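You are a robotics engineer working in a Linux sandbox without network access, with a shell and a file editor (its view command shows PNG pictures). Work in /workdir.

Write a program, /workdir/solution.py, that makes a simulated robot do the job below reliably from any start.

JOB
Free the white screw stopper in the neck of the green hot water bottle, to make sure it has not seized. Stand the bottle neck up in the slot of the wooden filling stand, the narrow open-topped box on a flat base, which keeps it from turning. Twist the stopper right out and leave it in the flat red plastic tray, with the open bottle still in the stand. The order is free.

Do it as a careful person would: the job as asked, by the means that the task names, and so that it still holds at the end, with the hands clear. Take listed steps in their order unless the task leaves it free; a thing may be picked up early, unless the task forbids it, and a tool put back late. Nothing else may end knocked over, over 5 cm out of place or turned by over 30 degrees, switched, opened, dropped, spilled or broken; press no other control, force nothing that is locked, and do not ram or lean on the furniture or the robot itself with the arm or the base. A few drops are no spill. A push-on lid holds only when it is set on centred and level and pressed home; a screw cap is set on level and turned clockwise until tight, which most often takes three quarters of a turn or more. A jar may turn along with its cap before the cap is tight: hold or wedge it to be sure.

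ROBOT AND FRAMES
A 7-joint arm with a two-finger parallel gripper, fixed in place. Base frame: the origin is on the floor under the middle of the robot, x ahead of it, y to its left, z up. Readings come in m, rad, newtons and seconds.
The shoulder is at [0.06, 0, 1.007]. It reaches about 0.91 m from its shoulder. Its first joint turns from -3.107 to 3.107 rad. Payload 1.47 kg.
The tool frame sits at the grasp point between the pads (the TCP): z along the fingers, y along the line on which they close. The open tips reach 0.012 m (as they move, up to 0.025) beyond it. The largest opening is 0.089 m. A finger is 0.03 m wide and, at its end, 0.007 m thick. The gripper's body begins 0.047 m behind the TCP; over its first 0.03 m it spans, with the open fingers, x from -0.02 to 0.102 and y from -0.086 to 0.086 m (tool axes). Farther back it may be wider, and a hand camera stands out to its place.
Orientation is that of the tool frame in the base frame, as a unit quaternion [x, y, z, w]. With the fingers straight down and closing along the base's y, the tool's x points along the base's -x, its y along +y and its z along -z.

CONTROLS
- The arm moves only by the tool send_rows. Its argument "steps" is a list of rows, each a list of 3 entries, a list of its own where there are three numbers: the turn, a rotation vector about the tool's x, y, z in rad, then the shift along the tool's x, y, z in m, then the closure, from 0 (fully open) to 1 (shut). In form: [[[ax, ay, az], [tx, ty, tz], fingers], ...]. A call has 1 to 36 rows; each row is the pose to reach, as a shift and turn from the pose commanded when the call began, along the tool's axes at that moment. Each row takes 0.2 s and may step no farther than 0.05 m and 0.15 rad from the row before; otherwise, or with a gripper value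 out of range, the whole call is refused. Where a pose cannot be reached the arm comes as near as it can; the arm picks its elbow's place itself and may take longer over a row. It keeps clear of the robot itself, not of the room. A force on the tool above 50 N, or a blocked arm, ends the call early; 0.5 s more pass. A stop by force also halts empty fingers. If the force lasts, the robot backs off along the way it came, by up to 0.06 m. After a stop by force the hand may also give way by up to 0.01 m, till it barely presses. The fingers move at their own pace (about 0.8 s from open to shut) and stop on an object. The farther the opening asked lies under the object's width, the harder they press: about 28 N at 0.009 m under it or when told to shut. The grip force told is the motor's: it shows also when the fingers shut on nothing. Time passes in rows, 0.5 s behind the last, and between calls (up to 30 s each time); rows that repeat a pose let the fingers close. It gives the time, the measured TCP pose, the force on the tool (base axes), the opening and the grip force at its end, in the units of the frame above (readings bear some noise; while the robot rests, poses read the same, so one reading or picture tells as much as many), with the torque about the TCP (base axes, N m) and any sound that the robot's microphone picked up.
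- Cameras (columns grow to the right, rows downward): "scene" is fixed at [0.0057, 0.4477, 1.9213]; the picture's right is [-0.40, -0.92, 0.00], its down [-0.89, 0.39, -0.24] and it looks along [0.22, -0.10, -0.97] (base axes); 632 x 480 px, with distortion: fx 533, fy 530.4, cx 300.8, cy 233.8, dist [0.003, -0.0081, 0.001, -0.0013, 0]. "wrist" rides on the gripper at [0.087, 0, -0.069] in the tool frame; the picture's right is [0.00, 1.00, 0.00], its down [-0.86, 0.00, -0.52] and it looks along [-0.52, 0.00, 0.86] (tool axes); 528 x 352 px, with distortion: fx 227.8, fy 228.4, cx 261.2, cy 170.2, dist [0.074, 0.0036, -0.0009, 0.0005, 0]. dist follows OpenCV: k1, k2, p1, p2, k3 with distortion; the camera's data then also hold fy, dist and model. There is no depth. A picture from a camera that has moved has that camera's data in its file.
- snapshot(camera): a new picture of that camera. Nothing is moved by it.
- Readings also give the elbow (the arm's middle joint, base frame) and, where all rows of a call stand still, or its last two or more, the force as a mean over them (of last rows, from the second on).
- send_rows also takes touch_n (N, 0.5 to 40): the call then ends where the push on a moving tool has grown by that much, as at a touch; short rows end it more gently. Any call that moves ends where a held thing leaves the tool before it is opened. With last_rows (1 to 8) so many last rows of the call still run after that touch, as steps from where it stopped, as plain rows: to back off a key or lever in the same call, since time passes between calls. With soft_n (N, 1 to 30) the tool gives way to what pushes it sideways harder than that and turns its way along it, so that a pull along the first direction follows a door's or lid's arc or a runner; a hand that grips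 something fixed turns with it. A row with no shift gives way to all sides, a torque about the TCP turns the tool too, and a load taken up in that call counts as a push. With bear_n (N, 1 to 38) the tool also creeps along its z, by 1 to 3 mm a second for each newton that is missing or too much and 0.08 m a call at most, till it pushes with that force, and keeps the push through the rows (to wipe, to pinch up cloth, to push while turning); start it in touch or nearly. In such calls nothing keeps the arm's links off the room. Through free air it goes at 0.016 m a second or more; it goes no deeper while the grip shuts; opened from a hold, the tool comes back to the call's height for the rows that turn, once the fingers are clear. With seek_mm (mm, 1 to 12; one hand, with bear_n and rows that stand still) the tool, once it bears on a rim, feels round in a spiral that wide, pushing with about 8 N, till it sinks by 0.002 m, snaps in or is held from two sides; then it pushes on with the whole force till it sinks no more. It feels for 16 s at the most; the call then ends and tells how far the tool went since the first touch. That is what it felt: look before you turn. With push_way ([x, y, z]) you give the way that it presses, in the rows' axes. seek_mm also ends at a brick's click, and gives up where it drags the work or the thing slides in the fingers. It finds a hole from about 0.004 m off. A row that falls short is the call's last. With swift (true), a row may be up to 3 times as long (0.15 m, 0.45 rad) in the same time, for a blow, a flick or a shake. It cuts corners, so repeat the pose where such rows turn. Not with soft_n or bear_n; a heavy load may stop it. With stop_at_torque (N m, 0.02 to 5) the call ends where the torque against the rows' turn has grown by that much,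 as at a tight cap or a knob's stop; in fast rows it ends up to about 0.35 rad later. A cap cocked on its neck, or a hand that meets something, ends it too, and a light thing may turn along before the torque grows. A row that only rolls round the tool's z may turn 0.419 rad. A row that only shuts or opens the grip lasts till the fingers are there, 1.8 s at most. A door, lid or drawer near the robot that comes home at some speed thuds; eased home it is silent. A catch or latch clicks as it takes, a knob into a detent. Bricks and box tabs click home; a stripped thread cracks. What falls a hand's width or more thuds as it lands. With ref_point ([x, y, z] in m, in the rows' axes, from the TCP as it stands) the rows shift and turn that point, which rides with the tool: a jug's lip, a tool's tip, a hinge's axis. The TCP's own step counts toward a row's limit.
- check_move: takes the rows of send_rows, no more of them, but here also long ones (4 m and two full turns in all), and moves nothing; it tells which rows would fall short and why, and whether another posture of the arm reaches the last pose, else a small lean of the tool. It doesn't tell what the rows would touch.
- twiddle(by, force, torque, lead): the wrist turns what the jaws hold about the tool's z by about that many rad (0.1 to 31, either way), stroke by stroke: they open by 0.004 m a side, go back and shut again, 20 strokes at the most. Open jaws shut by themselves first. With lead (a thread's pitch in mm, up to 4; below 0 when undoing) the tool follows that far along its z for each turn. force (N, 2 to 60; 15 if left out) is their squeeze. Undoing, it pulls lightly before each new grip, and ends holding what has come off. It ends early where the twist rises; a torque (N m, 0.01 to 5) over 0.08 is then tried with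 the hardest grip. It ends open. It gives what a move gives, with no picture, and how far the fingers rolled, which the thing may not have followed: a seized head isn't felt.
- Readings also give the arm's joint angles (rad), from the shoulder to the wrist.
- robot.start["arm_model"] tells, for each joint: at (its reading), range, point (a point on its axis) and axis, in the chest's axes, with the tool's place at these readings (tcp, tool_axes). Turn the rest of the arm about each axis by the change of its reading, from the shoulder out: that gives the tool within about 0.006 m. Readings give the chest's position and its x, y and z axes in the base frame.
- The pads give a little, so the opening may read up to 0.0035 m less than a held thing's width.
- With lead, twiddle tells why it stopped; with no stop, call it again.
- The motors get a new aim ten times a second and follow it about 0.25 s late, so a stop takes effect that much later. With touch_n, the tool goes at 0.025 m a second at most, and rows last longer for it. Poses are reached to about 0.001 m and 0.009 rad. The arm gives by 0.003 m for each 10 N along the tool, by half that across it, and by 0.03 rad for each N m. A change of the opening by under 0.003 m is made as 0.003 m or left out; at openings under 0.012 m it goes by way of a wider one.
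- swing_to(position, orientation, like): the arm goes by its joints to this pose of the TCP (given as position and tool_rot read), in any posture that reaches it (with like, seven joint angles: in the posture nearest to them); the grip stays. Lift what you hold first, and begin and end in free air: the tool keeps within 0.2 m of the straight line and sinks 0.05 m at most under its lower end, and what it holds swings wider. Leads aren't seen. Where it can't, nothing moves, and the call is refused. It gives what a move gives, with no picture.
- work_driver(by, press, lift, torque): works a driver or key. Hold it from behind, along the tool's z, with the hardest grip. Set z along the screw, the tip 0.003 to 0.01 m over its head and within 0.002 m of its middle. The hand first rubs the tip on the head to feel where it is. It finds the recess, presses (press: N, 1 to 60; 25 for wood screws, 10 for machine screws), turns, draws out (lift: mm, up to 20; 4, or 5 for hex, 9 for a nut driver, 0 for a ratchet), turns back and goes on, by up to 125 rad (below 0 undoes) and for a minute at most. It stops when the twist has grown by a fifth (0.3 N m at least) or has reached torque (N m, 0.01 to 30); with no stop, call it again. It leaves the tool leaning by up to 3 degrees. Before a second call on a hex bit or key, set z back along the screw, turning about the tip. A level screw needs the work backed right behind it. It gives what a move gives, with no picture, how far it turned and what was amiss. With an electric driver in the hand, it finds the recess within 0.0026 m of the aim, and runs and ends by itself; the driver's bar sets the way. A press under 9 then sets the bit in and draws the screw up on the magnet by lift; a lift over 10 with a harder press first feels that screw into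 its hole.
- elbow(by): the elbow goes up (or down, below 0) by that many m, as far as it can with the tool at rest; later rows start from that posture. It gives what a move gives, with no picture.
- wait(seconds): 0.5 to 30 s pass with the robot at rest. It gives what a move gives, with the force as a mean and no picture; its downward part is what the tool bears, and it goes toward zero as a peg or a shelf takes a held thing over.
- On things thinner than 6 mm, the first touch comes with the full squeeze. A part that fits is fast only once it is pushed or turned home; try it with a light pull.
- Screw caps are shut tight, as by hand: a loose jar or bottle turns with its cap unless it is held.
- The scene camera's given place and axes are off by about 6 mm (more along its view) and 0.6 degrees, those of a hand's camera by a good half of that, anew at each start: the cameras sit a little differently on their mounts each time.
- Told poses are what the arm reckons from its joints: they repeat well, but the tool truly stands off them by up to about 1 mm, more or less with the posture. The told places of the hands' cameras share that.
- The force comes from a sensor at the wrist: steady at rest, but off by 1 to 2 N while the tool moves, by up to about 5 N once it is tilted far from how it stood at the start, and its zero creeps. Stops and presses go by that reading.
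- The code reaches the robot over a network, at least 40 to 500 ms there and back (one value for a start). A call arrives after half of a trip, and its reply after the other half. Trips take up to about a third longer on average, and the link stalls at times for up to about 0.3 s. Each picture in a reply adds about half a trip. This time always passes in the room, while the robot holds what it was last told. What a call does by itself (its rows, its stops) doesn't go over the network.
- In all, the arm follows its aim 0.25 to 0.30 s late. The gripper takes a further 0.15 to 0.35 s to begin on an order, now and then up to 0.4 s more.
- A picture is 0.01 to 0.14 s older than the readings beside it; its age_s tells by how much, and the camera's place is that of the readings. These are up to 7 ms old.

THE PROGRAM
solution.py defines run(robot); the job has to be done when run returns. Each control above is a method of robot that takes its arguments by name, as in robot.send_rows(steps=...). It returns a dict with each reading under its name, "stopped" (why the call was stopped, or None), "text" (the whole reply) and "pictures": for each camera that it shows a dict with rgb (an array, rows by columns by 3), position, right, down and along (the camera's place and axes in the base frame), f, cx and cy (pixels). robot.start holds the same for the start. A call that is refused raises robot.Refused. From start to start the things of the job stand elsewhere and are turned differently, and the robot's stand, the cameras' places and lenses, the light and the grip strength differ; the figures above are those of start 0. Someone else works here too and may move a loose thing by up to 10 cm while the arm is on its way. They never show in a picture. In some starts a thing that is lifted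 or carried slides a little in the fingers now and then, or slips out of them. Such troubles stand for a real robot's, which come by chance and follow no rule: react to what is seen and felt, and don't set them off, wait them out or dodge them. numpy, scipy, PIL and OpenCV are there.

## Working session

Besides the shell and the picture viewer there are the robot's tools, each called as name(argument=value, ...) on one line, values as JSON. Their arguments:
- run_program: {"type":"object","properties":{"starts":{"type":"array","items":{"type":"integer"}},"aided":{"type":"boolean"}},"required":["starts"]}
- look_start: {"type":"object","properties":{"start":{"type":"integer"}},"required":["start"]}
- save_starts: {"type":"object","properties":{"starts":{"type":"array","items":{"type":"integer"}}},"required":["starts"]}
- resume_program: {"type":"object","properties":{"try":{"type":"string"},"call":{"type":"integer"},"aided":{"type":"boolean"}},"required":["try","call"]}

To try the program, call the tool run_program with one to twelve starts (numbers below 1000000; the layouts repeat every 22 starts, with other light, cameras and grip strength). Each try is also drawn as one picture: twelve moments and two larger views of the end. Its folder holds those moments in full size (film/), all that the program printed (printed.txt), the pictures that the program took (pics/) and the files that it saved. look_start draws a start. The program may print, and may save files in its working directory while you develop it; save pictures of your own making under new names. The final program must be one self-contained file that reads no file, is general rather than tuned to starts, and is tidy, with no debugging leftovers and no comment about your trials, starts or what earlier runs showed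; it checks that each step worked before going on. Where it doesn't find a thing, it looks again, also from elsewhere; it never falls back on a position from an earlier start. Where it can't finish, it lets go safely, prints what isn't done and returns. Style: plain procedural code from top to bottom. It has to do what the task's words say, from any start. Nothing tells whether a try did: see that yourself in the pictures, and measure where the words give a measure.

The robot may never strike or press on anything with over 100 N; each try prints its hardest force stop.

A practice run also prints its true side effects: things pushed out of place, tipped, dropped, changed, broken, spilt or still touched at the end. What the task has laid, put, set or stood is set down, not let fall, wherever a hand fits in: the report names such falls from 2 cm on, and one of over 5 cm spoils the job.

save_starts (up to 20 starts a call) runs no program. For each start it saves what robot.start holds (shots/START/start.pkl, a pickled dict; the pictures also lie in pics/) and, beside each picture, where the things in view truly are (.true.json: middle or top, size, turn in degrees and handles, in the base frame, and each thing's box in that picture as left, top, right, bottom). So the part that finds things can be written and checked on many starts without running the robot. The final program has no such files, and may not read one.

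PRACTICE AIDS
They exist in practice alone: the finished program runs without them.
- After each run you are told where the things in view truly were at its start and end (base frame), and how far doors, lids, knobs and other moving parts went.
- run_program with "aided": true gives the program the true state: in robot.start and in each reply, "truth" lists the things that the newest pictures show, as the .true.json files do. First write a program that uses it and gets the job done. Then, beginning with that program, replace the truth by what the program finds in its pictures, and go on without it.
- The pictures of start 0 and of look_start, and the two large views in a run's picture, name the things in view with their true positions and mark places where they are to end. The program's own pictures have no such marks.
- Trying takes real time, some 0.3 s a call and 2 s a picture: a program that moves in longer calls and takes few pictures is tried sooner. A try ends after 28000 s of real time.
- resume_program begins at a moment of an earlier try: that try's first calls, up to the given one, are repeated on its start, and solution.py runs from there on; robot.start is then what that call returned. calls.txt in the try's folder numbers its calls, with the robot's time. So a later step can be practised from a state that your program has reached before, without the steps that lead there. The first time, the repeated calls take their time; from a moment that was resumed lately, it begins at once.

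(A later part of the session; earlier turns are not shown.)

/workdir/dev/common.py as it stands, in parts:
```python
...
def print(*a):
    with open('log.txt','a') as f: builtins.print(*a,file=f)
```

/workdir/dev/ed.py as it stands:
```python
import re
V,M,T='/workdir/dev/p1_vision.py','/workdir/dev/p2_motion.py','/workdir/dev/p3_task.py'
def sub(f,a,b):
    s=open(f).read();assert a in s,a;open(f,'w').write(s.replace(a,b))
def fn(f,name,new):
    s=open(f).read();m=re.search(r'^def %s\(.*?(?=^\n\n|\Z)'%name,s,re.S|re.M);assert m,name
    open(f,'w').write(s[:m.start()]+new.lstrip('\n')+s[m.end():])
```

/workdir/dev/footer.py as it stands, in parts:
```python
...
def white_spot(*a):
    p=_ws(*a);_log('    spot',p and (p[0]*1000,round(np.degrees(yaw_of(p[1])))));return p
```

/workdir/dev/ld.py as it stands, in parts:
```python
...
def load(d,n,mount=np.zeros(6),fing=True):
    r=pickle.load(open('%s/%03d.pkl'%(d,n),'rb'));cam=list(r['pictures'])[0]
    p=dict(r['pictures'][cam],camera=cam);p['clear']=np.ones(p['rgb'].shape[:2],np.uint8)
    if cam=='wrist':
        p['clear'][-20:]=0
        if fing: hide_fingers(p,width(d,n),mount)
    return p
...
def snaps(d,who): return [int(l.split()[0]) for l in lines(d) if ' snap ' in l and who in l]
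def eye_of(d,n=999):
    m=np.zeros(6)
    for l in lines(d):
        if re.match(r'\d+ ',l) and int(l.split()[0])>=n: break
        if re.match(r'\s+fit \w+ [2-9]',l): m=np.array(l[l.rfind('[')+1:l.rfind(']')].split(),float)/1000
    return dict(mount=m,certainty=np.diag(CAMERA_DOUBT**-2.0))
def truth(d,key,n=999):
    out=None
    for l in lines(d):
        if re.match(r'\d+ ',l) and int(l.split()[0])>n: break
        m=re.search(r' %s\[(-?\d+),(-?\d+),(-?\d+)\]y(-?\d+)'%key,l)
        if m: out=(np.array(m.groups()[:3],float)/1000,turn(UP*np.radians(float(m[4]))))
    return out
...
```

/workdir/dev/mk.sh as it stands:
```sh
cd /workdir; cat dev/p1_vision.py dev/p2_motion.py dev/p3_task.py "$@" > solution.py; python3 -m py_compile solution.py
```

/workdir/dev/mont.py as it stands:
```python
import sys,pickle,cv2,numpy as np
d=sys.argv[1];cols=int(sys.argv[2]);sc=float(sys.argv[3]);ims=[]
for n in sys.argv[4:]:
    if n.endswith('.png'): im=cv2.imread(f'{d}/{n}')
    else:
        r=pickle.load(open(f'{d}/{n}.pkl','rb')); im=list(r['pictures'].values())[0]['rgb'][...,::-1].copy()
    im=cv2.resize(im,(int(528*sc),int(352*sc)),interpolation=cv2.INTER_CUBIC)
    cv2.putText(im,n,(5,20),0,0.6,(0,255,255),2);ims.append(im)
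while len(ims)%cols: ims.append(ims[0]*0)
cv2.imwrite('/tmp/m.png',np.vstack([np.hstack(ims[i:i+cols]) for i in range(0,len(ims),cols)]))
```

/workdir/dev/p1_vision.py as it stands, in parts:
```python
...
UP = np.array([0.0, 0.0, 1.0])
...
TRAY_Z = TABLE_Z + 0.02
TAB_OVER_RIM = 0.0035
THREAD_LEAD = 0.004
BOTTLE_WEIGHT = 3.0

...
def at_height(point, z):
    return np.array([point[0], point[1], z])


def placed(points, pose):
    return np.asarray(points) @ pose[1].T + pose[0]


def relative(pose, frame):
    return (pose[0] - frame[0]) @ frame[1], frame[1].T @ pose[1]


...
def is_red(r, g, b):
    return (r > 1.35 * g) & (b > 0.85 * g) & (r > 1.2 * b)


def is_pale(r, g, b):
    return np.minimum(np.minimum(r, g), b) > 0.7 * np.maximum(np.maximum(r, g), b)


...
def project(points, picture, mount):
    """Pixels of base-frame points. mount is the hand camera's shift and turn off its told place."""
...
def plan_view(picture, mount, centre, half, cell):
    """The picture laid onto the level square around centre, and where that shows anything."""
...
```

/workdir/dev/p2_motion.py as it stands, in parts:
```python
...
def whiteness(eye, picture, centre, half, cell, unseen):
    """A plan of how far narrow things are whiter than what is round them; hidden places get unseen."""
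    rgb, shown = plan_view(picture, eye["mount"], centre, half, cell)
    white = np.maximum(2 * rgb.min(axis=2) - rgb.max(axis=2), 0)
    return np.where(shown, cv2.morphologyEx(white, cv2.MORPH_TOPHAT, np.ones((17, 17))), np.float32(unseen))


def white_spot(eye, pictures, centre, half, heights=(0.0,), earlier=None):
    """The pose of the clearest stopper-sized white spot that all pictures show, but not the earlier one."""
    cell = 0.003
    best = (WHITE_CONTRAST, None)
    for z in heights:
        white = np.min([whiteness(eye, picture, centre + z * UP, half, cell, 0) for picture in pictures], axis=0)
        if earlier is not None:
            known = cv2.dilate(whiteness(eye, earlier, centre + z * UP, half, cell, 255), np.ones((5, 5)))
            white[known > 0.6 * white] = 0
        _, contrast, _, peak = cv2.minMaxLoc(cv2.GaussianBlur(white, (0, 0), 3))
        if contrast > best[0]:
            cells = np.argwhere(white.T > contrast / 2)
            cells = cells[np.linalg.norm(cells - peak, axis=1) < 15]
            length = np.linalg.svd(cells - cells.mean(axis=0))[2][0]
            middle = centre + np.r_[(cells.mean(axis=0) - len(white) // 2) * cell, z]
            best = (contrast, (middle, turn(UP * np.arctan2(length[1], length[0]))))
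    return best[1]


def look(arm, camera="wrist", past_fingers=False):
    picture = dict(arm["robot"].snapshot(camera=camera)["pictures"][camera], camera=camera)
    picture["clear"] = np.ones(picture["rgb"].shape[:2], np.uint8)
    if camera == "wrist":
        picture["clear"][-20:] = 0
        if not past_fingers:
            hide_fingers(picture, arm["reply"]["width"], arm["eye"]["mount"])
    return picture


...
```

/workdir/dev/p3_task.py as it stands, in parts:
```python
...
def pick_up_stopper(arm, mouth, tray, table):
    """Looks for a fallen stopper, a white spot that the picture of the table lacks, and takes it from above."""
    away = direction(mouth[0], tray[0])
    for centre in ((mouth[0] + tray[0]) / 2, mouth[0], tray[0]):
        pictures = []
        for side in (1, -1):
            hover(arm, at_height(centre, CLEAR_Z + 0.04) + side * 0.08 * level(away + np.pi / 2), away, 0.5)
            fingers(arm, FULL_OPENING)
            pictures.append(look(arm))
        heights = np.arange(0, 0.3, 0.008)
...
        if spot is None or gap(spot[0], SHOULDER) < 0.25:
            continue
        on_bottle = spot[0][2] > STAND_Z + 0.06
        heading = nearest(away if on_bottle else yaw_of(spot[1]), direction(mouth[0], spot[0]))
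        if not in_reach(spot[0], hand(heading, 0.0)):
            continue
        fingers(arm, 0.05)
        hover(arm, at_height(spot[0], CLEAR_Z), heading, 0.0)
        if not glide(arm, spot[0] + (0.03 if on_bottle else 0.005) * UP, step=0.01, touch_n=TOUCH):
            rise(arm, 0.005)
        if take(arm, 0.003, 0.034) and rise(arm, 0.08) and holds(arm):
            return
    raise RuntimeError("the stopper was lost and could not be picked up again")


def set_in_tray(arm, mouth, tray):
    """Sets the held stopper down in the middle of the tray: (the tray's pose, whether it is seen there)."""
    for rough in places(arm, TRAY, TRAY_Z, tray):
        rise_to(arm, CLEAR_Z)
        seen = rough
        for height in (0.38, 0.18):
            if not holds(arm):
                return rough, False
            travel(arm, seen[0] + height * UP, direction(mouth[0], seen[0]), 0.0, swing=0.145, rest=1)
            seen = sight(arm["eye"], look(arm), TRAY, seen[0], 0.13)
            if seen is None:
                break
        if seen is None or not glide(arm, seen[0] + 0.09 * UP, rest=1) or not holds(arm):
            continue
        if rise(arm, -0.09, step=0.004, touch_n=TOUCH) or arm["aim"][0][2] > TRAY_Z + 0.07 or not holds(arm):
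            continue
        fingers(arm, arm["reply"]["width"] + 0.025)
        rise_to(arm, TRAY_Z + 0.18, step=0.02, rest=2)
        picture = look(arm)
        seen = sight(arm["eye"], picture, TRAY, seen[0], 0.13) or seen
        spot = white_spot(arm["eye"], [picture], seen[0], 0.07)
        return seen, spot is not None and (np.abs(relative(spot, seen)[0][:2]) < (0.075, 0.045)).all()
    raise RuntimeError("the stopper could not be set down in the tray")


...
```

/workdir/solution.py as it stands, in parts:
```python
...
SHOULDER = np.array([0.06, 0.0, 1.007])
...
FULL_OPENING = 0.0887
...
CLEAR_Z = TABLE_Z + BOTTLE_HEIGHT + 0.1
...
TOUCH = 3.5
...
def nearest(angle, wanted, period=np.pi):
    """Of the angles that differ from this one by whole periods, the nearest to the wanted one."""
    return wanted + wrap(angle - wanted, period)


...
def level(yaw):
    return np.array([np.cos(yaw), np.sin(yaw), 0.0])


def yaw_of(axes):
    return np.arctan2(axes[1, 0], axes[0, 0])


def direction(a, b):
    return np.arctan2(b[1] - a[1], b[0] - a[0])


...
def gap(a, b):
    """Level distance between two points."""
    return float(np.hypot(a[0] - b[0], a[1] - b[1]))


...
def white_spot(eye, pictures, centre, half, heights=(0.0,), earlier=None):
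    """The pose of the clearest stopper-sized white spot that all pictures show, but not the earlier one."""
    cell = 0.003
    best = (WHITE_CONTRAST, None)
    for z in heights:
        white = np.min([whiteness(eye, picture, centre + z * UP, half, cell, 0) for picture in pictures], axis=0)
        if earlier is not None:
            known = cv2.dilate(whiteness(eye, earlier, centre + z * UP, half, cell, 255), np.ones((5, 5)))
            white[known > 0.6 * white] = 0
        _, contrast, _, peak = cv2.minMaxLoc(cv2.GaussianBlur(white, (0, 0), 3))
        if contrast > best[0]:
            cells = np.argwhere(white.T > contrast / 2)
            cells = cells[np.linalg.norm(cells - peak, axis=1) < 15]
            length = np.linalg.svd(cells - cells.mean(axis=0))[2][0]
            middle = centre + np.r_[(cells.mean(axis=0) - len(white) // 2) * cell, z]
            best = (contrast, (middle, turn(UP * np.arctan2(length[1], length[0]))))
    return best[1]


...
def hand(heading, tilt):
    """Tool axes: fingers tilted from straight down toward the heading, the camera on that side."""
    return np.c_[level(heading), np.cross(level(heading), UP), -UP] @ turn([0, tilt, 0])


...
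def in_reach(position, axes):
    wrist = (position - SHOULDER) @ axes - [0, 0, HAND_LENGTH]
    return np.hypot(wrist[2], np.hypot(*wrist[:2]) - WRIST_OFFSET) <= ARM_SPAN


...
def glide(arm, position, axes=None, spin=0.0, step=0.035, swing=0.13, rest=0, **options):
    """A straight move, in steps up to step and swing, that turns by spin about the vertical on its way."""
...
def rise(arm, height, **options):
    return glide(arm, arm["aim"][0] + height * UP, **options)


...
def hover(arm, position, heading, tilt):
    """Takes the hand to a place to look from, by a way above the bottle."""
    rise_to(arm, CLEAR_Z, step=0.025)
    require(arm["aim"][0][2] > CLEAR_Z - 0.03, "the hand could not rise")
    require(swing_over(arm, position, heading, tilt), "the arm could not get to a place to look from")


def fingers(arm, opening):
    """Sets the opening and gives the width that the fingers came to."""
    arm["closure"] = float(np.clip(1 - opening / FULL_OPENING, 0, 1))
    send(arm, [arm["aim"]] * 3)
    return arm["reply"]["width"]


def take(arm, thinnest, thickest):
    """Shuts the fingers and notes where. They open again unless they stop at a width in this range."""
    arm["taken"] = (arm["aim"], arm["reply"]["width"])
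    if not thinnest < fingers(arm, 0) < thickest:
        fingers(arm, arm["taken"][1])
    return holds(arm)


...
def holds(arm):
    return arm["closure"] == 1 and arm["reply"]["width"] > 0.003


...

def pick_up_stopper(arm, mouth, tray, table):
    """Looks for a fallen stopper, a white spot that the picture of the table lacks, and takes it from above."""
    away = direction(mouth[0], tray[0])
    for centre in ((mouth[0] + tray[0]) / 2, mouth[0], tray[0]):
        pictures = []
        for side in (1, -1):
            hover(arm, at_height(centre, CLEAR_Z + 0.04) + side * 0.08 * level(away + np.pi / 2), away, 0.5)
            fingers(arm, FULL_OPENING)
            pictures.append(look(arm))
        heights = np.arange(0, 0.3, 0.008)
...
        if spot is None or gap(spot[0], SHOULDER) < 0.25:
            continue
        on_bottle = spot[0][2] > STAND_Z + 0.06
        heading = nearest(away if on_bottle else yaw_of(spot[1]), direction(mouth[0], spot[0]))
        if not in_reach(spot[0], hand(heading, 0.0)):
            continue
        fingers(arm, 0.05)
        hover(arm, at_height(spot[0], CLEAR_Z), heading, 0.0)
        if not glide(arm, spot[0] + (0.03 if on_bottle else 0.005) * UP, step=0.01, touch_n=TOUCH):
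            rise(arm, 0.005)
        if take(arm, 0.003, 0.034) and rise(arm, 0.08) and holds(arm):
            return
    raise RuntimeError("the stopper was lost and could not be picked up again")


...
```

View /tmp/m.png

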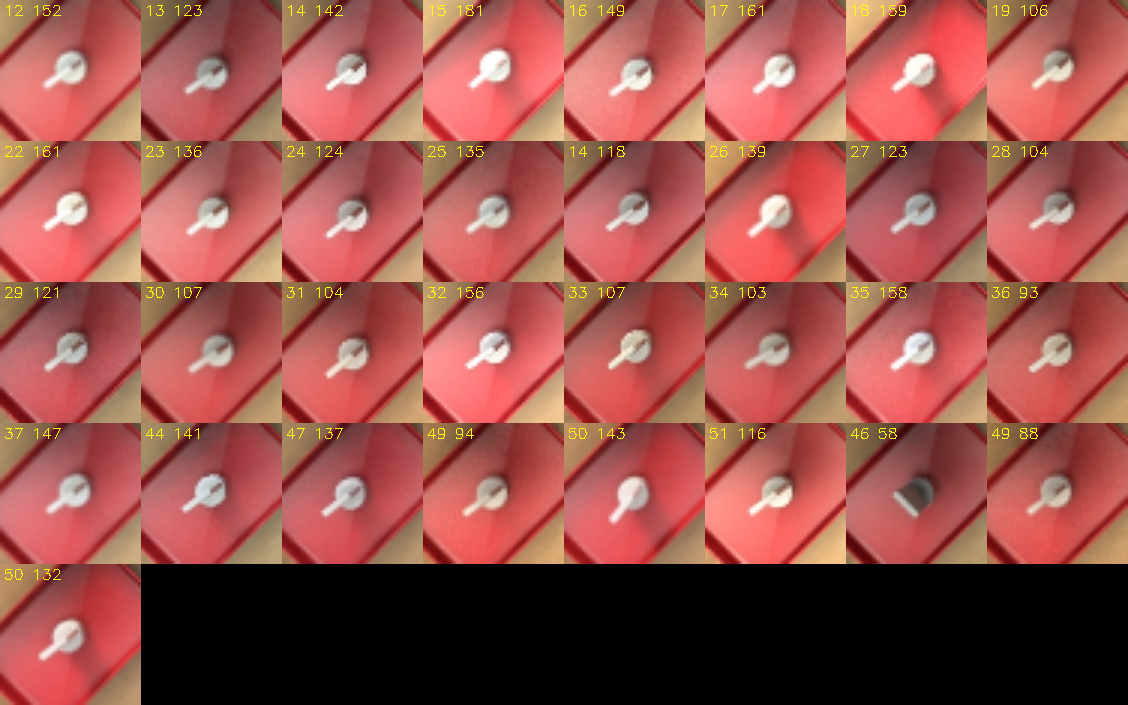

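```bash
cd /workdir && python3 - <<'E'
import sys;sys.path.insert(0,'dev')
from ed import *
sub(M,'def white_spot(eye, pictures, centre, half, heights=(0.0,), earlier=None):','def white_spot(eye, pictures, earlier, centre, half, heights):')
sub(M,'''        if earlier is not None:
            known = cv2.dilate(whiteness(eye, earlier, centre + z * UP, half, cell, 255), np.ones((5, 5)))
            white[known > 0.6 * white] = 0
''','''        known = cv2.dilate(whiteness(eye, earlier, centre + z * UP, half, cell, 255), np.ones((5, 5)))
        white[known > 0.6 * white] = 0
''')
sub(M,'''def look(arm,''','''def pale_area(eye, picture, tray):
    """How much of the tray's inside looks pale instead of red, in square metres."""
    cell = 0.002
    x, y = np.meshgrid(np.arange(-0.08, 0.08, cell), np.arange(-0.05, 0.05, cell))
    pixels = project(placed(np.dstack([x, y, 0 * x]), tray), picture, eye["mount"]).astype(np.float32)
    rgb = np.moveaxis(cv2.remap(picture["rgb"].astype(np.float32), pixels, None, cv2.INTER_LINEAR), 2, 0)
    return np.sum(is_pale(*rgb) & ~is_red(*rgb)) * cell ** 2


def look(arm,''')
sub(T,'''        heights = np.arange(0, 0.3, 0.008)
        spot = white_spot(arm["eye"], pictures, at_height(centre, TRAY_Z), 0.35, heights, table)
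''','''        spot = white_spot(arm["eye"], pictures, table, at_height(centre, TRAY_Z), 0.35, np.arange(0, 0.3, 0.008))
''')
sub(T,'''        spot = white_spot(arm["eye"], [picture], seen[0], 0.07)
        return seen, spot is not None and (np.abs(relative(spot, seen)[0][:2]) < (0.075, 0.045)).all()
''','''        return seen, pale_area(arm["eye"], picture, seen) > STOPPER_AREA / 3
''')
sub(V,'THREAD_LEAD = 0.004\n','STOPPER_AREA = np.pi * 0.015 ** 2\nTHREAD_LEAD = 0.004\n')
E
sh dev/mk.sh; cat > /tmp/t5.py <<'E'
import sys;sys.path.insert(0,'/workdir/dev')
from ld import *
out=[]
for d in sorted(f[:-8] for f in glob.glob('runs/01[0-8]_*/log.txt')):
    ns=snaps(d,'tray')
    if not ns: continue
    n=ns[-1];S=truth(d,'S',n);Tr=truth(d,'T',n)
    if S is None or abs(S[0][2]-0.753)>0.003: continue
    eye=eye_of(d);tr=(at_height(Tr[0],TRAY_Z),Tr[1])
    out.append((d[-2:],*[round(pale_area(eye,load(d,k),tr)*1e6) for k in ns[-1:-4:-1]]))
print(out, STOPPER_AREA/3*1e6)
d='runs/018_start45';eye=eye_of(d);ns=snaps(d,'pick_up');tb=load(d,[n for n in snaps(d,'wrist move_stopper')][0],eye['mount'])
rows=[]
for z in (1.004,1.012):
  row=[]
  for p in [tb]+[load(d,n,eye['mount']) for n in ns]:
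    c=np.array([.464,.359,z]);rgb,sh=plan_view(p,eye['mount'],c,0.06,0.003);w=whiteness(eye,p,c,0.06,0.003,0)
    row.append(cv2.resize(np.vstack([rgb[...,::-1],np.dstack([w]*3)]),None,fx=3,fy=3).astype(np.uint8))
  rows.append(np.hstack(row))
cv2.imwrite('/tmp/m.png',np.vstack(rows))
E
python3 /tmp/t5.py; grep -E "spot" runs/018_start4[58]/log.txt
```

```text
[('12', 944, 1764, 0), ('13', 888, 1568, 0), ('14', 824, 1928, 0), ('15', 916, 2048, 0), ('16', 880, 1112, 0), ('17', 888, 1848, 0), ('18', 876, 1696, 0), ('19', 776, 1172, 0), ('22', 920, 1540, 0), ('23', 852, 1232, 0), ('24', 816, 612, 0), ('25', 932, 1408, 0), ('14', 812, 976, 0), ('26', 880, 288, 0), ('27', 916, 544, 0), ('28', 816, 620, 0), ('29', 860, 996, 0), ('30', 868, 804, 0), ('31', 808, 412, 0), ('32', 832, 948, 0), ('33', 800, 796, 0), ('34', 832, 428, 0), ('35', 932, 960, 0), ('36', 776, 320, 0), ('37', 972, 1176, 0), ('44', 920, 964, 0), ('47', 924, 48, 0), ('49', 784, 188, 0), ('50', 904, 688, 0), ('51', 796, 256, 6980), ('46', 664, 0, 0), ('49', 800, 196, 0), ('50', 876, 540, 0)] 235.61944901923448
runs/018_start45/log.txt:    spot None
runs/018_start45/log.txt:    spot None
runs/018_start45/log.txt:    spot None
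runs/018_start48/log.txt:    spot None
runs/018_start48/log.txt:    spot None
runs/018_start48/log.txt:    spot None
```

View /tmp/m.png

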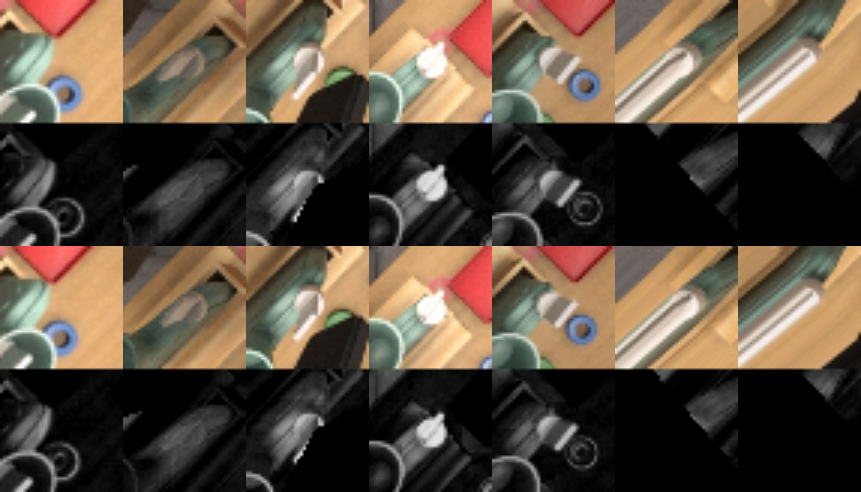

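```bash
cd /workdir && python3 - <<'E'
import sys;sys.path.insert(0,'dev')
from ed import *
fn(V,'plan_view','''
def colours_at(picture, mount, points):
    """The picture's colours at a grid of base-frame points, and which of the points it shows."""
    pixels = project(points, picture, mount).astype(np.float32)
    rgb = cv2.remap(picture["rgb"].astype(np.float32), pixels, None, cv2.INTER_LINEAR,
                    borderMode=cv2.BORDER_REPLICATE)
    return rgb, cv2.remap(picture["clear"], pixels, None, cv2.INTER_NEAREST) > 0


def plan_view(picture, mount, centre, half, cell):
    """The picture laid onto the level square around centre, and where that shows anything."""
    ticks = np.arange(-round(half / cell), round(half / cell) + 1) * cell
    x, y = np.meshgrid(ticks, ticks)
    return colours_at(picture, mount, np.dstack([x, y, 0 * x]) + centre)
''')
fn(M,'pale_area','''
def pale_area(eye, picture, tray):
    """How much of the tray's inside looks pale instead of red, in square metres."""
    cell = 0.002
    x, y = np.meshgrid(np.arange(-0.08, 0.08, cell), np.arange(-0.05, 0.05, cell))
    rgb, shown = colours_at(picture, eye["mount"], placed(np.dstack([x, y, 0 * x]), tray))
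    r, g, b = np.moveaxis(rgb, 2, 0)
    return np.sum(shown & is_pale(r, g, b) & ~is_red(r, g, b)) * cell ** 2
''')
E
sh dev/mk.sh; python3 /tmp/t5.py | cut -c1-900; cat > /tmp/t6.py <<'E'
import sys;sys.path.insert(0,'/workdir/dev')
from ld import *
for s in (45,46,48):
    d='runs/018_start%d'%s
    ns=snaps(d,'pick_up_stopper');eye=eye_of(d);tb=load(d,snaps(d,'wrist move_stopper')[0],eye['mount'])
    B=truth(d,'B')[0];T=truth(d,'T')[0]
    cs=[at_height((B+T)/2,TRAY_Z),at_height(B,TRAY_Z),at_height(T,TRAY_Z)]
    for k in range(0,len(ns),2):
        pics=[load(d,n,eye['mount']) for n in ns[k:k+2]];c=cs[k//2 if s!=46 else 0]
        res={}
        for z in np.arange(0,0.3,0.008):
            w=np.min([whiteness(eye,p,c+z*UP,.35,.003,0) for p in pics],axis=0)
            kn=cv2.dilate(whiteness(eye,tb,c+z*UP,.35,.003,255),np.ones((5,5)))
            for f in (0.6,0.8,1.0):
                _,q,_,pk=cv2.minMaxLoc(cv2.GaussianBlur(w*(kn<=f*w),(0,0),3))
                if q>res.get(f,(0,))[0]: res[f]=(round(q),((c+np.r_[(np.array(pk)-len(w)//2)*.003,z])*1000).round().astype(int).tolist())
        print(s,ns[k],truth(d,'S',ns[k])[0]*1000,res)
E
python3 /tmp/t6.py
```

```text
[('12', 944, 1764, 0), ('13', 888, 1568, 0), ('14', 824, 1928, 0), ('15', 916, 2048, 0), ('16', 880, 1112, 0), ('17', 888, 1848, 0), ('18', 876, 1696, 0), ('19', 776, 1172, 0), ('22', 920, 1540, 0), ('23', 852, 1232, 0), ('24', 816, 612, 0), ('25', 932, 1408, 0), ('14', 812, 976, 0), ('26', 880, 288, 0), ('27', 916, 544, 0), ('28', 816, 620, 0), ('29', 860, 996, 0), ('30', 868, 804, 0), ('31', 808, 412, 0), ('32', 832, 948, 0), ('33', 800, 796, 0), ('34', 832, 428, 0), ('35', 932, 960, 0), ('36', 776, 320, 0), ('37', 972, 1168, 0), ('44', 920, 964, 0), ('47', 924, 48, 0), ('49', 784, 188, 0), ('50', 904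, 688, 0), ('51', 796, 256, 6980), ('46', 664, 0, 0), ('49', 800, 196, 0), ('50', 876, 540, 0)] 235.61944901923448
45 81 [ 464.  359. 1017.] {0.6: (46, [858, 216, 812]), 0.8: (49, [732, 357, 876]), 1.0: (50, [732, 357, 876])}
45 87 [ 464.  359. 1017.] {0.6: (52, [466, 358, 1036]), 0.8: (61, [469, 361, 1020]), 1.0: (66, [469, 361, 1020])}
45 93 [ 464.  359. 1017.] {0.6: (53, [762, 361, 820]), 0.8: (53, [654, 133, 820]), 1.0: (54, [654, 133, 820])}
46 117 [538. 274. 753.] {0.6: (120, [540, 276, 740]), 0.8: (120, [540, 276, 740]), 1.0: (120, [540, 276, 740])}
46 146 [575. 284. 753.] {0.6: (116, [572, 288, 748]), 0.8: (116, [572, 288, 748]), 1.0: (116, [572, 288, 748])}
46 175 [576. 285. 753.] {0.6: (123, [576, 288, 740]), 0.8: (123, [576, 288, 740]), 1.0: (123, [576, 288, 740])}
48 76 [793.  35.  11.] {0.6: (40, [309, 398, 956]), 0.8: (42, [309, 398, 956]), 1.0: (46, [240, 488, 908])}
48 82 [793.  35.  11.] {0.6: (58, [328, 400, 924]), 0.8: (65, [331, 400, 932]), 1.0: (72, [334, 394, 956])}
48 88 [793.  35.  11.] {0.6: (37, [368, 336, 996]), 0.8: (37, [368, 336, 996]), 1.0: (38, [329, 402, 836])}
```

```bash
cd /workdir && python3 - <<'E'
import sys;sys.path.insert(0,'dev')
from ed import *
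sub(M,'def white_spot(eye, pictures, earlier, centre, half, heights):','def white_spot(eye, pictures, earlier, centre, half):')
sub(M,'''    for z in heights:
        white = np.min''','''    for z in (0.0, 0.008, 0.016):
        white = np.min''')
fn(T,'pick_up_stopper','''
def pick_up_stopper(arm, mouth, tray, table):
    """Looks for a fallen stopper, a white spot that the picture of the table lacks, and takes it from above."""
    away = direction(mouth[0], tray[0])
    for centre in ((mouth[0] + tray[0]) / 2, mouth[0], tray[0]):
        pictures = []
        for side in (1, -1):
            hover(arm, at_height(centre, CLEAR_Z + 0.04) + side * 0.08 * level(away + np.pi / 2), away, 0.5)
            fingers(arm, FULL_OPENING)
            pictures.append(look(arm))
        spot = white_spot(arm["eye"], pictures, table, at_height(centre, TRAY_Z), 0.35)
        if spot is None:
            continue
        heading = nearest(yaw_of(spot[1]), direction(mouth[0], spot[0]))
        if gap(spot[0], SHOULDER) < 0.25 or not in_reach(spot[0], hand(heading, 0.0)):
            continue
        fingers(arm, 0.05)
        hover(arm, at_height(spot[0], CLEAR_Z), heading, 0.0)
        if not glide(arm, spot[0] + 0.005 * UP, step=0.01, touch_n=TOUCH):
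            rise(arm, 0.005)
        if take(arm, 0.003, 0.034) and rise(arm, 0.08) and holds(arm):
            return
    raise RuntimeError("the stopper was lost and could not be picked up again")
''')
E
sh dev/mk.sh; cp solution.py dev/v1.py; wc solution.py; awk 'length>120' solution.py; python3 - <<'E'
import ast,re
s=open('/workdir/solution.py').read();t=ast.parse(s)
names=[n.name for n in t.body if isinstance(n,ast.FunctionDef)]+[x.id for n in t.body if isinstance(n,ast.Assign) for x in n.targets]
used={n.id for n in ast.walk(t) if isinstance(n,ast.Name) and isinstance(n.ctx,ast.Load)}
print([n for n in names if n not in used])
import builtins
for f in t.body:
    if isinstance(f,ast.FunctionDef):
        loc={a.arg for n in ast.walk(f) if isinstance(n,ast.arguments) for a in n.args+[x for x in (n.kwarg,n.vararg) if x]}|{n.id for n in ast.walk(f) if isinstance(n,ast.Name) and isinstance(n.ctx,ast.Store)}|{n.name for n in ast.walk(f) if isinstance(n,ast.ExceptHandler)}
        ld={n.id for n in ast.walk(f) if isinstance(n,ast.Name) and isinstance(n.ctx,ast.Load)}
        u=ld-loc-set(names)-set(dir(builtins))-{'np','cv2','Rotation','gaussian_filter1d','map_coordinates'}
        if u or loc-ld-{'_'} or loc&set(names): print(f.name,u,loc-ld-{'_'},loc&set(names))
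E
```

```text
  932  5136 41031 solution.py
['run']
swing_over set() {None} set()
```

run_program(starts=[54])

```text
start 54: the program ran to its end; ended at 154 s after 80 calls; force stops 0; side effects: none; picture: runs/019_start54/film.png
truly, at the start (base frame, m): hot water bottle middle [0.131, 0.605, 0.878], turned -79.0 degrees; filling stand slot top [0.368, 0.439, 0.738], turned -45.0 degrees; hot water bottle stopper middle [0.131, 0.605, 1.011], turned -79.0 degrees; finished plaques tray middle [0.573, 0.282, 0.73], turned -45.0 degrees
truly, at the end (base frame, m): hot water bottle middle [0.365, 0.44, 0.896], turned -42.0 degrees; hot water bottle stopper middle [0.573, 0.283, 0.753], turned 143.0 degrees; finished plaques tray middle [0.573, 0.282, 0.73], turned -45.0 degrees
truly, parts that move: pop-up box lid turns from 0 (shut) to 100 (open) degrees: 0.2 at the start, 0.2 to 0.2 on the way, 0.2 at the end; pop-up box crank turns from 0 (shut) to 360 (open) degrees: 0.5 at the start, 0.5 to 0.5 on the way, 0.5 at the end
Done: the open bottle stands in the slot and the stopper is in the tray.
```

```bash
cd /workdir && cmp solution.py dev/v1.py && wc -l dev/p[123]_[vmt]*.py && grep -E "^def " solution.py | sed 's/(.*//' | sort | uniq -d
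```

```text
  323 dev/p1_vision.py
  207 dev/p2_motion.py
  402 dev/p3_task.py
  932 total
```

run_program(starts=[55,56,57,58,59,60,61,62,63,66,67,68])

```text
start 55: the program ran to its end; ended at 158 s after 80 calls; force stops 0; side effects: none; picture: runs/020_start55/film.png
truly, at the start (base frame, m): hot water bottle middle [0.129, 0.605, 0.878], turned -32.0 degrees; filling stand slot top [0.368, 0.438, 0.738], turned -45.0 degrees; hot water bottle stopper middle [0.129, 0.605, 1.011], turned -32.0 degrees; finished plaques tray middle [0.574, 0.282, 0.73], turned -45.0 degrees
truly, at the end (base frame, m): hot water bottle middle [0.364, 0.436, 0.896], turned -44.0 degrees; hot water bottle stopper middle [0.572, 0.28, 0.753], turned 143.0 degrees; finished plaques tray middle [0.574, 0.282, 0.73], turned -45.0 degrees
truly, parts that move: pop-up box lid turns from 0 (shut) to 100 (open) degrees: 0.2 at the start, 0.2 to 0.2 on the way, 0.2 at the end; pop-up box crank turns from 0 (shut) to 360 (open) degrees: 0.5 at the start, 0.5 to 0.5 on the way, 0.5 at the end
Done: the open bottle stands in the slot and the stopper is in the tray.

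start 56: the program ran to its end; ended at 160 s after 82 calls; force stops 0; side effects: none; picture: runs/020_start56/film.png
truly, at the start (base frame, m): hot water bottle middle [0.075, 0.548, 0.878], turned 127.0 degrees; filling stand slot top [0.368, 0.368, 0.738], turned -45.0 degrees; hot water bottle stopper middle [0.075, 0.548, 1.011], turned 127.0 degrees; finished plaques tray middle [0.574, 0.212, 0.73], turned -45.0 degrees
truly, at the end (base frame, m): hot water bottle middle [0.37, 0.366, 0.896], turned 138.0 degrees; hot water bottle stopper middle [0.575, 0.21, 0.753], turned -37.0 degrees; finished plaques tray middle [0.574, 0.212, 0.73], turned -45.0 degrees
truly, parts that move: pop-up box lid turns from 0 (shut) to 100 (open) degrees: 0.2 at the start, 0.2 to 0.2 on the way, 0.2 at the end; pop-up box crank turns from 0 (shut) to 360 (open) degrees: 0.5 at the start, 0.5 to 0.5 on the way, 0.5 at the end
Done: the open bottle stands in the slot and the stopper is in the tray.

start 57: the program ran to its end; ended at 159 s after 82 calls; force stops 0; side effects: none; picture: runs/020_start57/film.png
truly, at the start (base frame, m): hot water bottle middle [0.047, 0.535, 0.878], turned -38.0 degrees; filling stand slot top [0.332, 0.403, 0.738], turned -45.0 degrees; hot water bottle stopper middle [0.047, 0.535, 1.011], turned -38.0 degrees; finished plaques tray middle [0.538, 0.247, 0.73], turned -45.0 degrees
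truly, at the end (base frame, m): hot water bottle middle [0.327, 0.401, 0.896], turned -45.0 degrees; hot water bottle stopper middle [0.537, 0.245, 0.753], turned 144.0 degrees; finished plaques tray middle [0.538, 0.247, 0.73], turned -45.0 degrees
truly, parts that move: pop-up box lid turns from 0 (shut) to 100 (open) degrees: 0.2 at the start, 0.2 to 0.2 on the way, 0.2 at the end; pop-up box crank turns from 0 (shut) to 360 (open) degrees: 0.5 at the start, 0.5 to 0.5 on the way, 0.5 at the end
Done: the open bottle stands in the slot and the stopper is in the tray.

start 58: the program ran to its end; ended at 160 s after 78 calls; force stops 0; side effects: none; picture: runs/020_start58/film.png
truly, at the start (base frame, m): hot water bottle middle [0.12, 0.491, 0.878], turned -70.0 degrees; filling stand slot top [0.368, 0.368, 0.738], turned -45.0 degrees; hot water bottle stopper middle [0.12, 0.491, 1.011], turned -70.0 degrees; finished plaques tray middle [0.574, 0.211, 0.73], turned -45.0 degrees
truly, at the end (base frame, m): hot water bottle middle [0.366, 0.371, 0.896], turned -42.0 degrees; hot water bottle stopper middle [0.574, 0.214, 0.753], turned 143.0 degrees; finished plaques tray middle [0.574, 0.212, 0.73], turned -45.0 degrees
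truly, parts that move: pop-up box lid turns from 0 (shut) to 100 (open) degrees: 0.2 at the start, 0.2 to 0.2 on the way, 0.2 at the end; pop-up box crank turns from 0 (shut) to 360 (open) degrees: 0.5 at the start, 0.5 to 0.5 on the way, 0.5 at the end
Done: the open bottle stands in the slot and the stopper is in the tray.

start 59: the program ran to its end; ended at 164 s after 78 calls; force stops 0; side effects: none; picture: runs/020_start59/film.png
truly, at the start (base frame, m): hot water bottle middle [0.126, 0.501, 0.878], turned 104.0 degrees; hot water bottle stopper middle [0.126, 0.501, 1.011], turned 104.0 degrees; finished plaques tray middle [0.609, 0.176, 0.73], turned -45.0 degrees; filling stand middle [0.403, 0.333, 0.794], turned -45.0 degrees
truly, at the end (base frame, m): hot water bottle middle [0.403, 0.334, 0.896], turned 138.0 degrees; hot water bottle stopper middle [0.609, 0.177, 0.753], turned -37.0 degrees; finished plaques tray middle [0.609, 0.176, 0.73], turned -45.0 degrees
truly, parts that move: pop-up box lid turns from 0 (shut) to 100 (open) degrees: 0.2 at the start, 0.2 to 0.2 on the way, 0.2 at the end
Done: the open bottle stands in the slot and the stopper is in the tray.

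start 60: the program ran to its end; ended at 154 s after 80 calls; force stops 0; side effects: none; picture: runs/020_start60/film.png
truly, at the start (base frame, m): hot water bottle middle [0.05, 0.656, 0.878], turned -55.0 degrees; filling stand slot top [0.332, 0.474, 0.738], turned -45.0 degrees; hot water bottle stopper middle [0.05, 0.656, 1.011], turned -55.0 degrees; finished plaques tray middle [0.538, 0.318, 0.73], turned -45.0 degrees
truly, at the end (base frame, m): hot water bottle middle [0.333, 0.472, 0.896], turned -42.0 degrees; hot water bottle stopper middle [0.54, 0.318, 0.753], turned 144.0 degrees; finished plaques tray middle [0.538, 0.318, 0.73], turned -45.0 degrees
truly, parts that move: pop-up box lid turns from 0 (shut) to 100 (open) degrees: 0.2 at the start, 0.2 to 0.2 on the way, 0.2 at the end; pop-up box crank turns from 0 (shut) to 360 (open) degrees: 0.5 at the start, 0.5 to 0.5 on the way, 0.5 at the end
Done: the open bottle stands in the slot and the stopper is in the tray.

start 61: the program ran to its end; ended at 167 s after 80 calls; force stops 0; side effects: none; picture: runs/020_start61/film.png
truly, at the start (base frame, m): hot water bottle middle [0.194, 0.561, 0.878], turned -35.0 degrees; filling stand slot top [0.403, 0.403, 0.738], turned -45.0 degrees; hot water bottle stopper middle [0.194, 0.561, 1.011], turned -35.0 degrees; finished plaques tray middle [0.609, 0.247, 0.73], turned -45.0 degrees
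truly, at the end (base frame, m): hot water bottle middle [0.403, 0.402, 0.896], turned -42.0 degrees; hot water bottle stopper middle [0.609, 0.245, 0.753], turned 143.0 degrees; finished plaques tray middle [0.609, 0.247, 0.73], turned -45.0 degrees
truly, parts that move: pop-up box lid turns from 0 (shut) to 100 (open) degrees: 0.2 at the start, 0.2 to 0.2 on the way, 0.2 at the end; pop-up box crank turns from 0 (shut) to 360 (open) degrees: 0.5 at the start, 0.5 to 0.5 on the way, 0.5 at the end
Done: the open bottle stands in the slot and the stopper is in the tray.

start 62: the program ran to its end; ended at 153 s after 78 calls; force stops 0; side effects: none; picture: runs/020_start62/film.png
truly, at the start (base frame, m): hot water bottle middle [0.131, 0.581, 0.878], turned 112.0 degrees; filling stand slot top [0.403, 0.403, 0.738], turned -45.0 degrees; hot water bottle stopper middle [0.131, 0.581, 1.011], turned 112.0 degrees; finished plaques tray middle [0.609, 0.247, 0.73], turned -45.0 degrees
truly, at the end (base frame, m): hot water bottle middle [0.403, 0.401, 0.896], turned 137.0 degrees; hot water bottle stopper middle [0.61, 0.245, 0.753], turned -36.0 degrees; finished plaques tray middle [0.609, 0.247, 0.73], turned -45.0 degrees
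truly, parts that move: pop-up box lid turns from 0 (shut) to 100 (open) degrees: 0.2 at the start, 0.2 to 0.2 on the way, 0.2 at the end; pop-up box crank turns from 0 (shut) to 360 (open) degrees: 0.5 at the start, 0.5 to 0.5 on the way, 0.5 at the end
Done: the open bottle stands in the slot and the stopper is in the tray.

start 63: the program ran to its end; ended at 172 s after 78 calls; force stops 0; side effects: none; picture: runs/020_start63/film.png
truly, at the start (base frame, m): hot water bottle middle [0.069, 0.575, 0.878], turned 47.0 degrees; filling stand slot top [0.332, 0.403, 0.738], turned -45.0 degrees; hot water bottle stopper middle [0.069, 0.575, 1.011], turned 47.0 degrees; finished plaques tray middle [0.538, 0.247, 0.73], turned -45.0 degrees; filling stand middle [0.332, 0.403, 0.794], turned -45.0 degrees
truly, at the end (base frame, m): hot water bottle middle [0.332, 0.403, 0.896], turned 138.0 degrees; hot water bottle stopper middle [0.539, 0.249, 0.753], turned -37.0 degrees; finished plaques tray middle [0.538, 0.247, 0.73], turned -45.0 degrees
truly, parts that move: pop-up box lid turns from 0 (shut) to 100 (open) degrees: 0.2 at the start, 0.2 to 0.2 on the way, 0.2 at the end
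Done: the open bottle stands in the slot and the stopper is in the tray.

start 66: the program ran to its end; ended at 178 s after 85 calls; force stops 0; side effects: none; picture: runs/020_start66/film.png
truly, at the start (base frame, m): hot water bottle middle [0.082, 0.564, 0.878], turned -88.0 degrees; filling stand slot top [0.368, 0.368, 0.738], turned -45.0 degrees; hot water bottle stopper middle [0.082, 0.564, 1.011], turned -88.0 degrees; finished plaques tray middle [0.574, 0.212, 0.73], turned -45.0 degrees
truly, at the end (base frame, m): hot water bottle middle [0.369, 0.365, 0.896], turned -42.0 degrees; hot water bottle stopper middle [0.573, 0.21, 0.753], turned 143.0 degrees; finished plaques tray middle [0.574, 0.212, 0.73], turned -45.0 degrees
truly, parts that move: pop-up box lid turns from 0 (shut) to 100 (open) degrees: 0.2 at the start, 0.2 to 0.2 on the way, 0.2 at the end
Done: the open bottle stands in the slot and the stopper is in the tray.

start 67: the program ran to its end; ended at 168 s after 80 calls; force stops 0; side effects: none; picture: runs/020_start67/film.png
truly, at the start (base frame, m): hot water bottle middle [0.158, 0.587, 0.878], turned 137.0 degrees; filling stand slot top [0.403, 0.403, 0.738], turned -45.0 degrees; hot water bottle stopper middle [0.158, 0.587, 1.011], turned 137.0 degrees; finished plaques tray middle [0.609, 0.247, 0.73], turned -45.0 degrees
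truly, at the end (base frame, m): hot water bottle middle [0.401, 0.406, 0.896], turned 138.0 degrees; hot water bottle stopper middle [0.609, 0.249, 0.753], turned -37.0 degrees; finished plaques tray middle [0.609, 0.247, 0.73], turned -45.0 degrees
truly, parts that move: pop-up box lid turns from 0 (shut) to 100 (open) degrees: 0.2 at the start, 0.2 to 0.2 on the way, 0.2 at the end; pop-up box crank turns from 0 (shut) to 360 (open) degrees: 0.5 at the start, 0.5 to 0.5 on the way, 0.5 at the end
Done: the open bottle stands in the slot and the stopper is in the tray.

start 68: the program ran to its end; ended at 154 s after 80 calls; force stops 0; side effects: none; picture: runs/020_start68/film.png
truly, at the start (base frame, m): hot water bottle middle [0.16, 0.62, 0.878], turned 121.0 degrees; hot water bottle stopper middle [0.16, 0.62, 1.011], turned 121.0 degrees; finished plaques tray middle [0.573, 0.282, 0.73], turned -45.0 degrees
truly, at the end (base frame, m): hot water bottle middle [0.365, 0.435, 0.896], turned 136.0 degrees; hot water bottle stopper middle [0.574, 0.282, 0.753], turned -37.0 degrees; finished plaques tray middle [0.573, 0.282, 0.73], turned -45.0 degrees
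truly, parts that move: pop-up box lid turns from 0 (shut) to 100 (open) degrees: 0.2 at the start, 0.2 to 0.2 on the way, 0.2 at the end
Done: the open bottle stands in the slot and the stopper is in the tray.
```

```bash
cd /workdir && cat > dev/ends.py <<'E'
import sys,cv2,numpy as np
ims=[]
for d in sys.argv[1:]:
    im=cv2.imread(d+'/film.png')[600:,56:584];im=cv2.resize(im,(330,250),interpolation=cv2.INTER_AREA)
    cv2.putText(im,d.split('_')[-1],(4,18),0,0.6,(0,255,255),2);ims.append(im)
while len(ims)%4: ims.append(ims[0]*0)
cv2.imwrite('/tmp/m.png',np.vstack([np.hstack(ims[i:i+4]) for i in range(0,len(ims),4)]))
E
python3 dev/ends.py runs/020_*; for s in 66 68; do echo $s; cut -c1-60 runs/020_start$s/calls.txt | sed -E 's/ +/ /g' | head -45 | tr '\n' ';'; echo; done
```

```text
66
1 0.1 s snapshot;2 2.5 s snapshot;3 9.8 s swing_to;4 10.0 s snapshot;5 16.0 s swing_to;6 16.2 s snapshot;7 17.4 s snapshot;8 21.5 s swing_to;9 21.7 s snapshot;10 24.4 s send_rows;11 24.6 s snapshot;12 28.9 s send_rows;13 29.1 s snapshot;14 30.9 s send_rows;15 33.4 s send_rows;16 36.5 s send_rows;17 39.4 s send_rows;18 39.6 s snapshot;19 44.2 s send_rows;20 44.4 s snapshot;21 46.6 s send_rows;22 46.8 s snapshot;23 53.9 s send_rows;24 54.1 s snapshot;25 56.2 s send_rows;26 58.4 s send_rows;27 61.4 s swing_to;28 61.6 s snapshot;29 63.0 s snapshot;30 66.4 s swing_to;31 66.6 s snapshot;32 69.2 s swing_to;33 69.5 s snapshot;34 74.7 s swing_to;35 74.8 s snapshot;36 77.9 s send_rows;37 78.8 s swing_to;38 79.1 s snapshot;39 80.9 s wait;40 82.4 s send_rows;41 84.2 s send_rows;42 86.0 s send_rows;43 87.8 s send_rows;44 89.5 s send_rows;45 96.8 s send_rows;
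68
1 0.1 s snapshot;2 2.1 s snapshot;3 9.1 s swing_to;4 9.1 s snapshot;5 14.9 s swing_to;6 15.0 s snapshot;7 16.1 s snapshot;8 19.0 s swing_to;9 19.1 s snapshot;10 21.8 s send_rows;11 21.9 s snapshot;12 26.0 s send_rows;13 26.0 s snapshot;14 27.6 s send_rows;15 29.9 s send_rows;16 32.3 s send_rows;17 36.1 s send_rows;18 36.1 s snapshot;19 40.6 s send_rows;20 40.6 s snapshot;21 42.2 s send_rows;22 42.2 s snapshot;23 43.7 s send_rows;24 43.8 s snapshot;25 50.6 s send_rows;26 50.7 s snapshot;27 52.9 s send_rows;28 54.9 s send_rows;29 56.2 s swing_to;30 56.3 s snapshot;31 57.4 s snapshot;32 60.5 s swing_to;33 60.5 s snapshot;34 62.9 s swing_to;35 63.0 s snapshot;36 68.0 s swing_to;37 68.1 s snapshot;38 71.1 s send_rows;39 72.0 s swing_to;40 72.0 s snapshot;41 73.6 s wait;42 75.0 s send_rows;43 76.7 s send_rows;44 78.3 s send_rows;45 80.0 s send_rows;
```

View /tmp/m.png

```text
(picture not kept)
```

```bash
cd /workdir && cut -c1-60 runs/020_start66/calls.txt | sed -E 's/ +/ /g' | tail -n +45 | tr '\n' ';'; echo; ls runs/020_start66/pics/*.png | xargs -n1 basename | tail -12 | tr '\n' ' '; python3 dev/mont.py runs/020_start66/pics 3 0.75 $(ls runs/020_start66/pics/*.png | xargs -n1 basename | tail -9)
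```

```text
45 96.8 s send_rows;46 98.4 s send_rows;47 99.7 s wait;48 101.2 s send_rows;49 102.7 s send_rows;50 104.8 s send_rows;51 107.0 s send_rows;52 111.5 s swing_to;53 111.7 s snapshot;54 113.5 s wait;55 115.0 s send_rows;56 117.1 s send_rows;57 118.8 s send_rows;58 120.1 s send_rows;59 121.2 s swing_to;60 121.4 s snapshot;61 123.2 s wait;62 124.7 s send_rows;63 126.5 s send_rows;64 128.2 s send_rows;65 130.1 s send_rows;66 131.8 s send_rows;67 137.3 s send_rows;68 138.9 s send_rows;69 140.2 s wait;70 142.6 s send_rows;71 149.5 s send_rows;72 149.7 s snapshot;73 152.6 s send_rows;74 152.8 s snapshot;75 155.4 s send_rows;76 159.3 s send_rows;77 161.1 s send_rows;78 164.2 s send_rows;79 164.5 s snapshot;80 168.1 s send_rows;81 170.5 s swing_to;82 170.7 s snapshot;83 174.6 s swing_to;84 174.8 s snapshot;85 177.9 s swing_to;
037_wrist.png 039_wrist.png 042_wrist.png 045_wrist.png 048_wrist.png 068_wrist.png 076_wrist.png 091_wrist.png 093_wrist.png 099_wrist.png 103_wrist.png 105_wrist.png 
```

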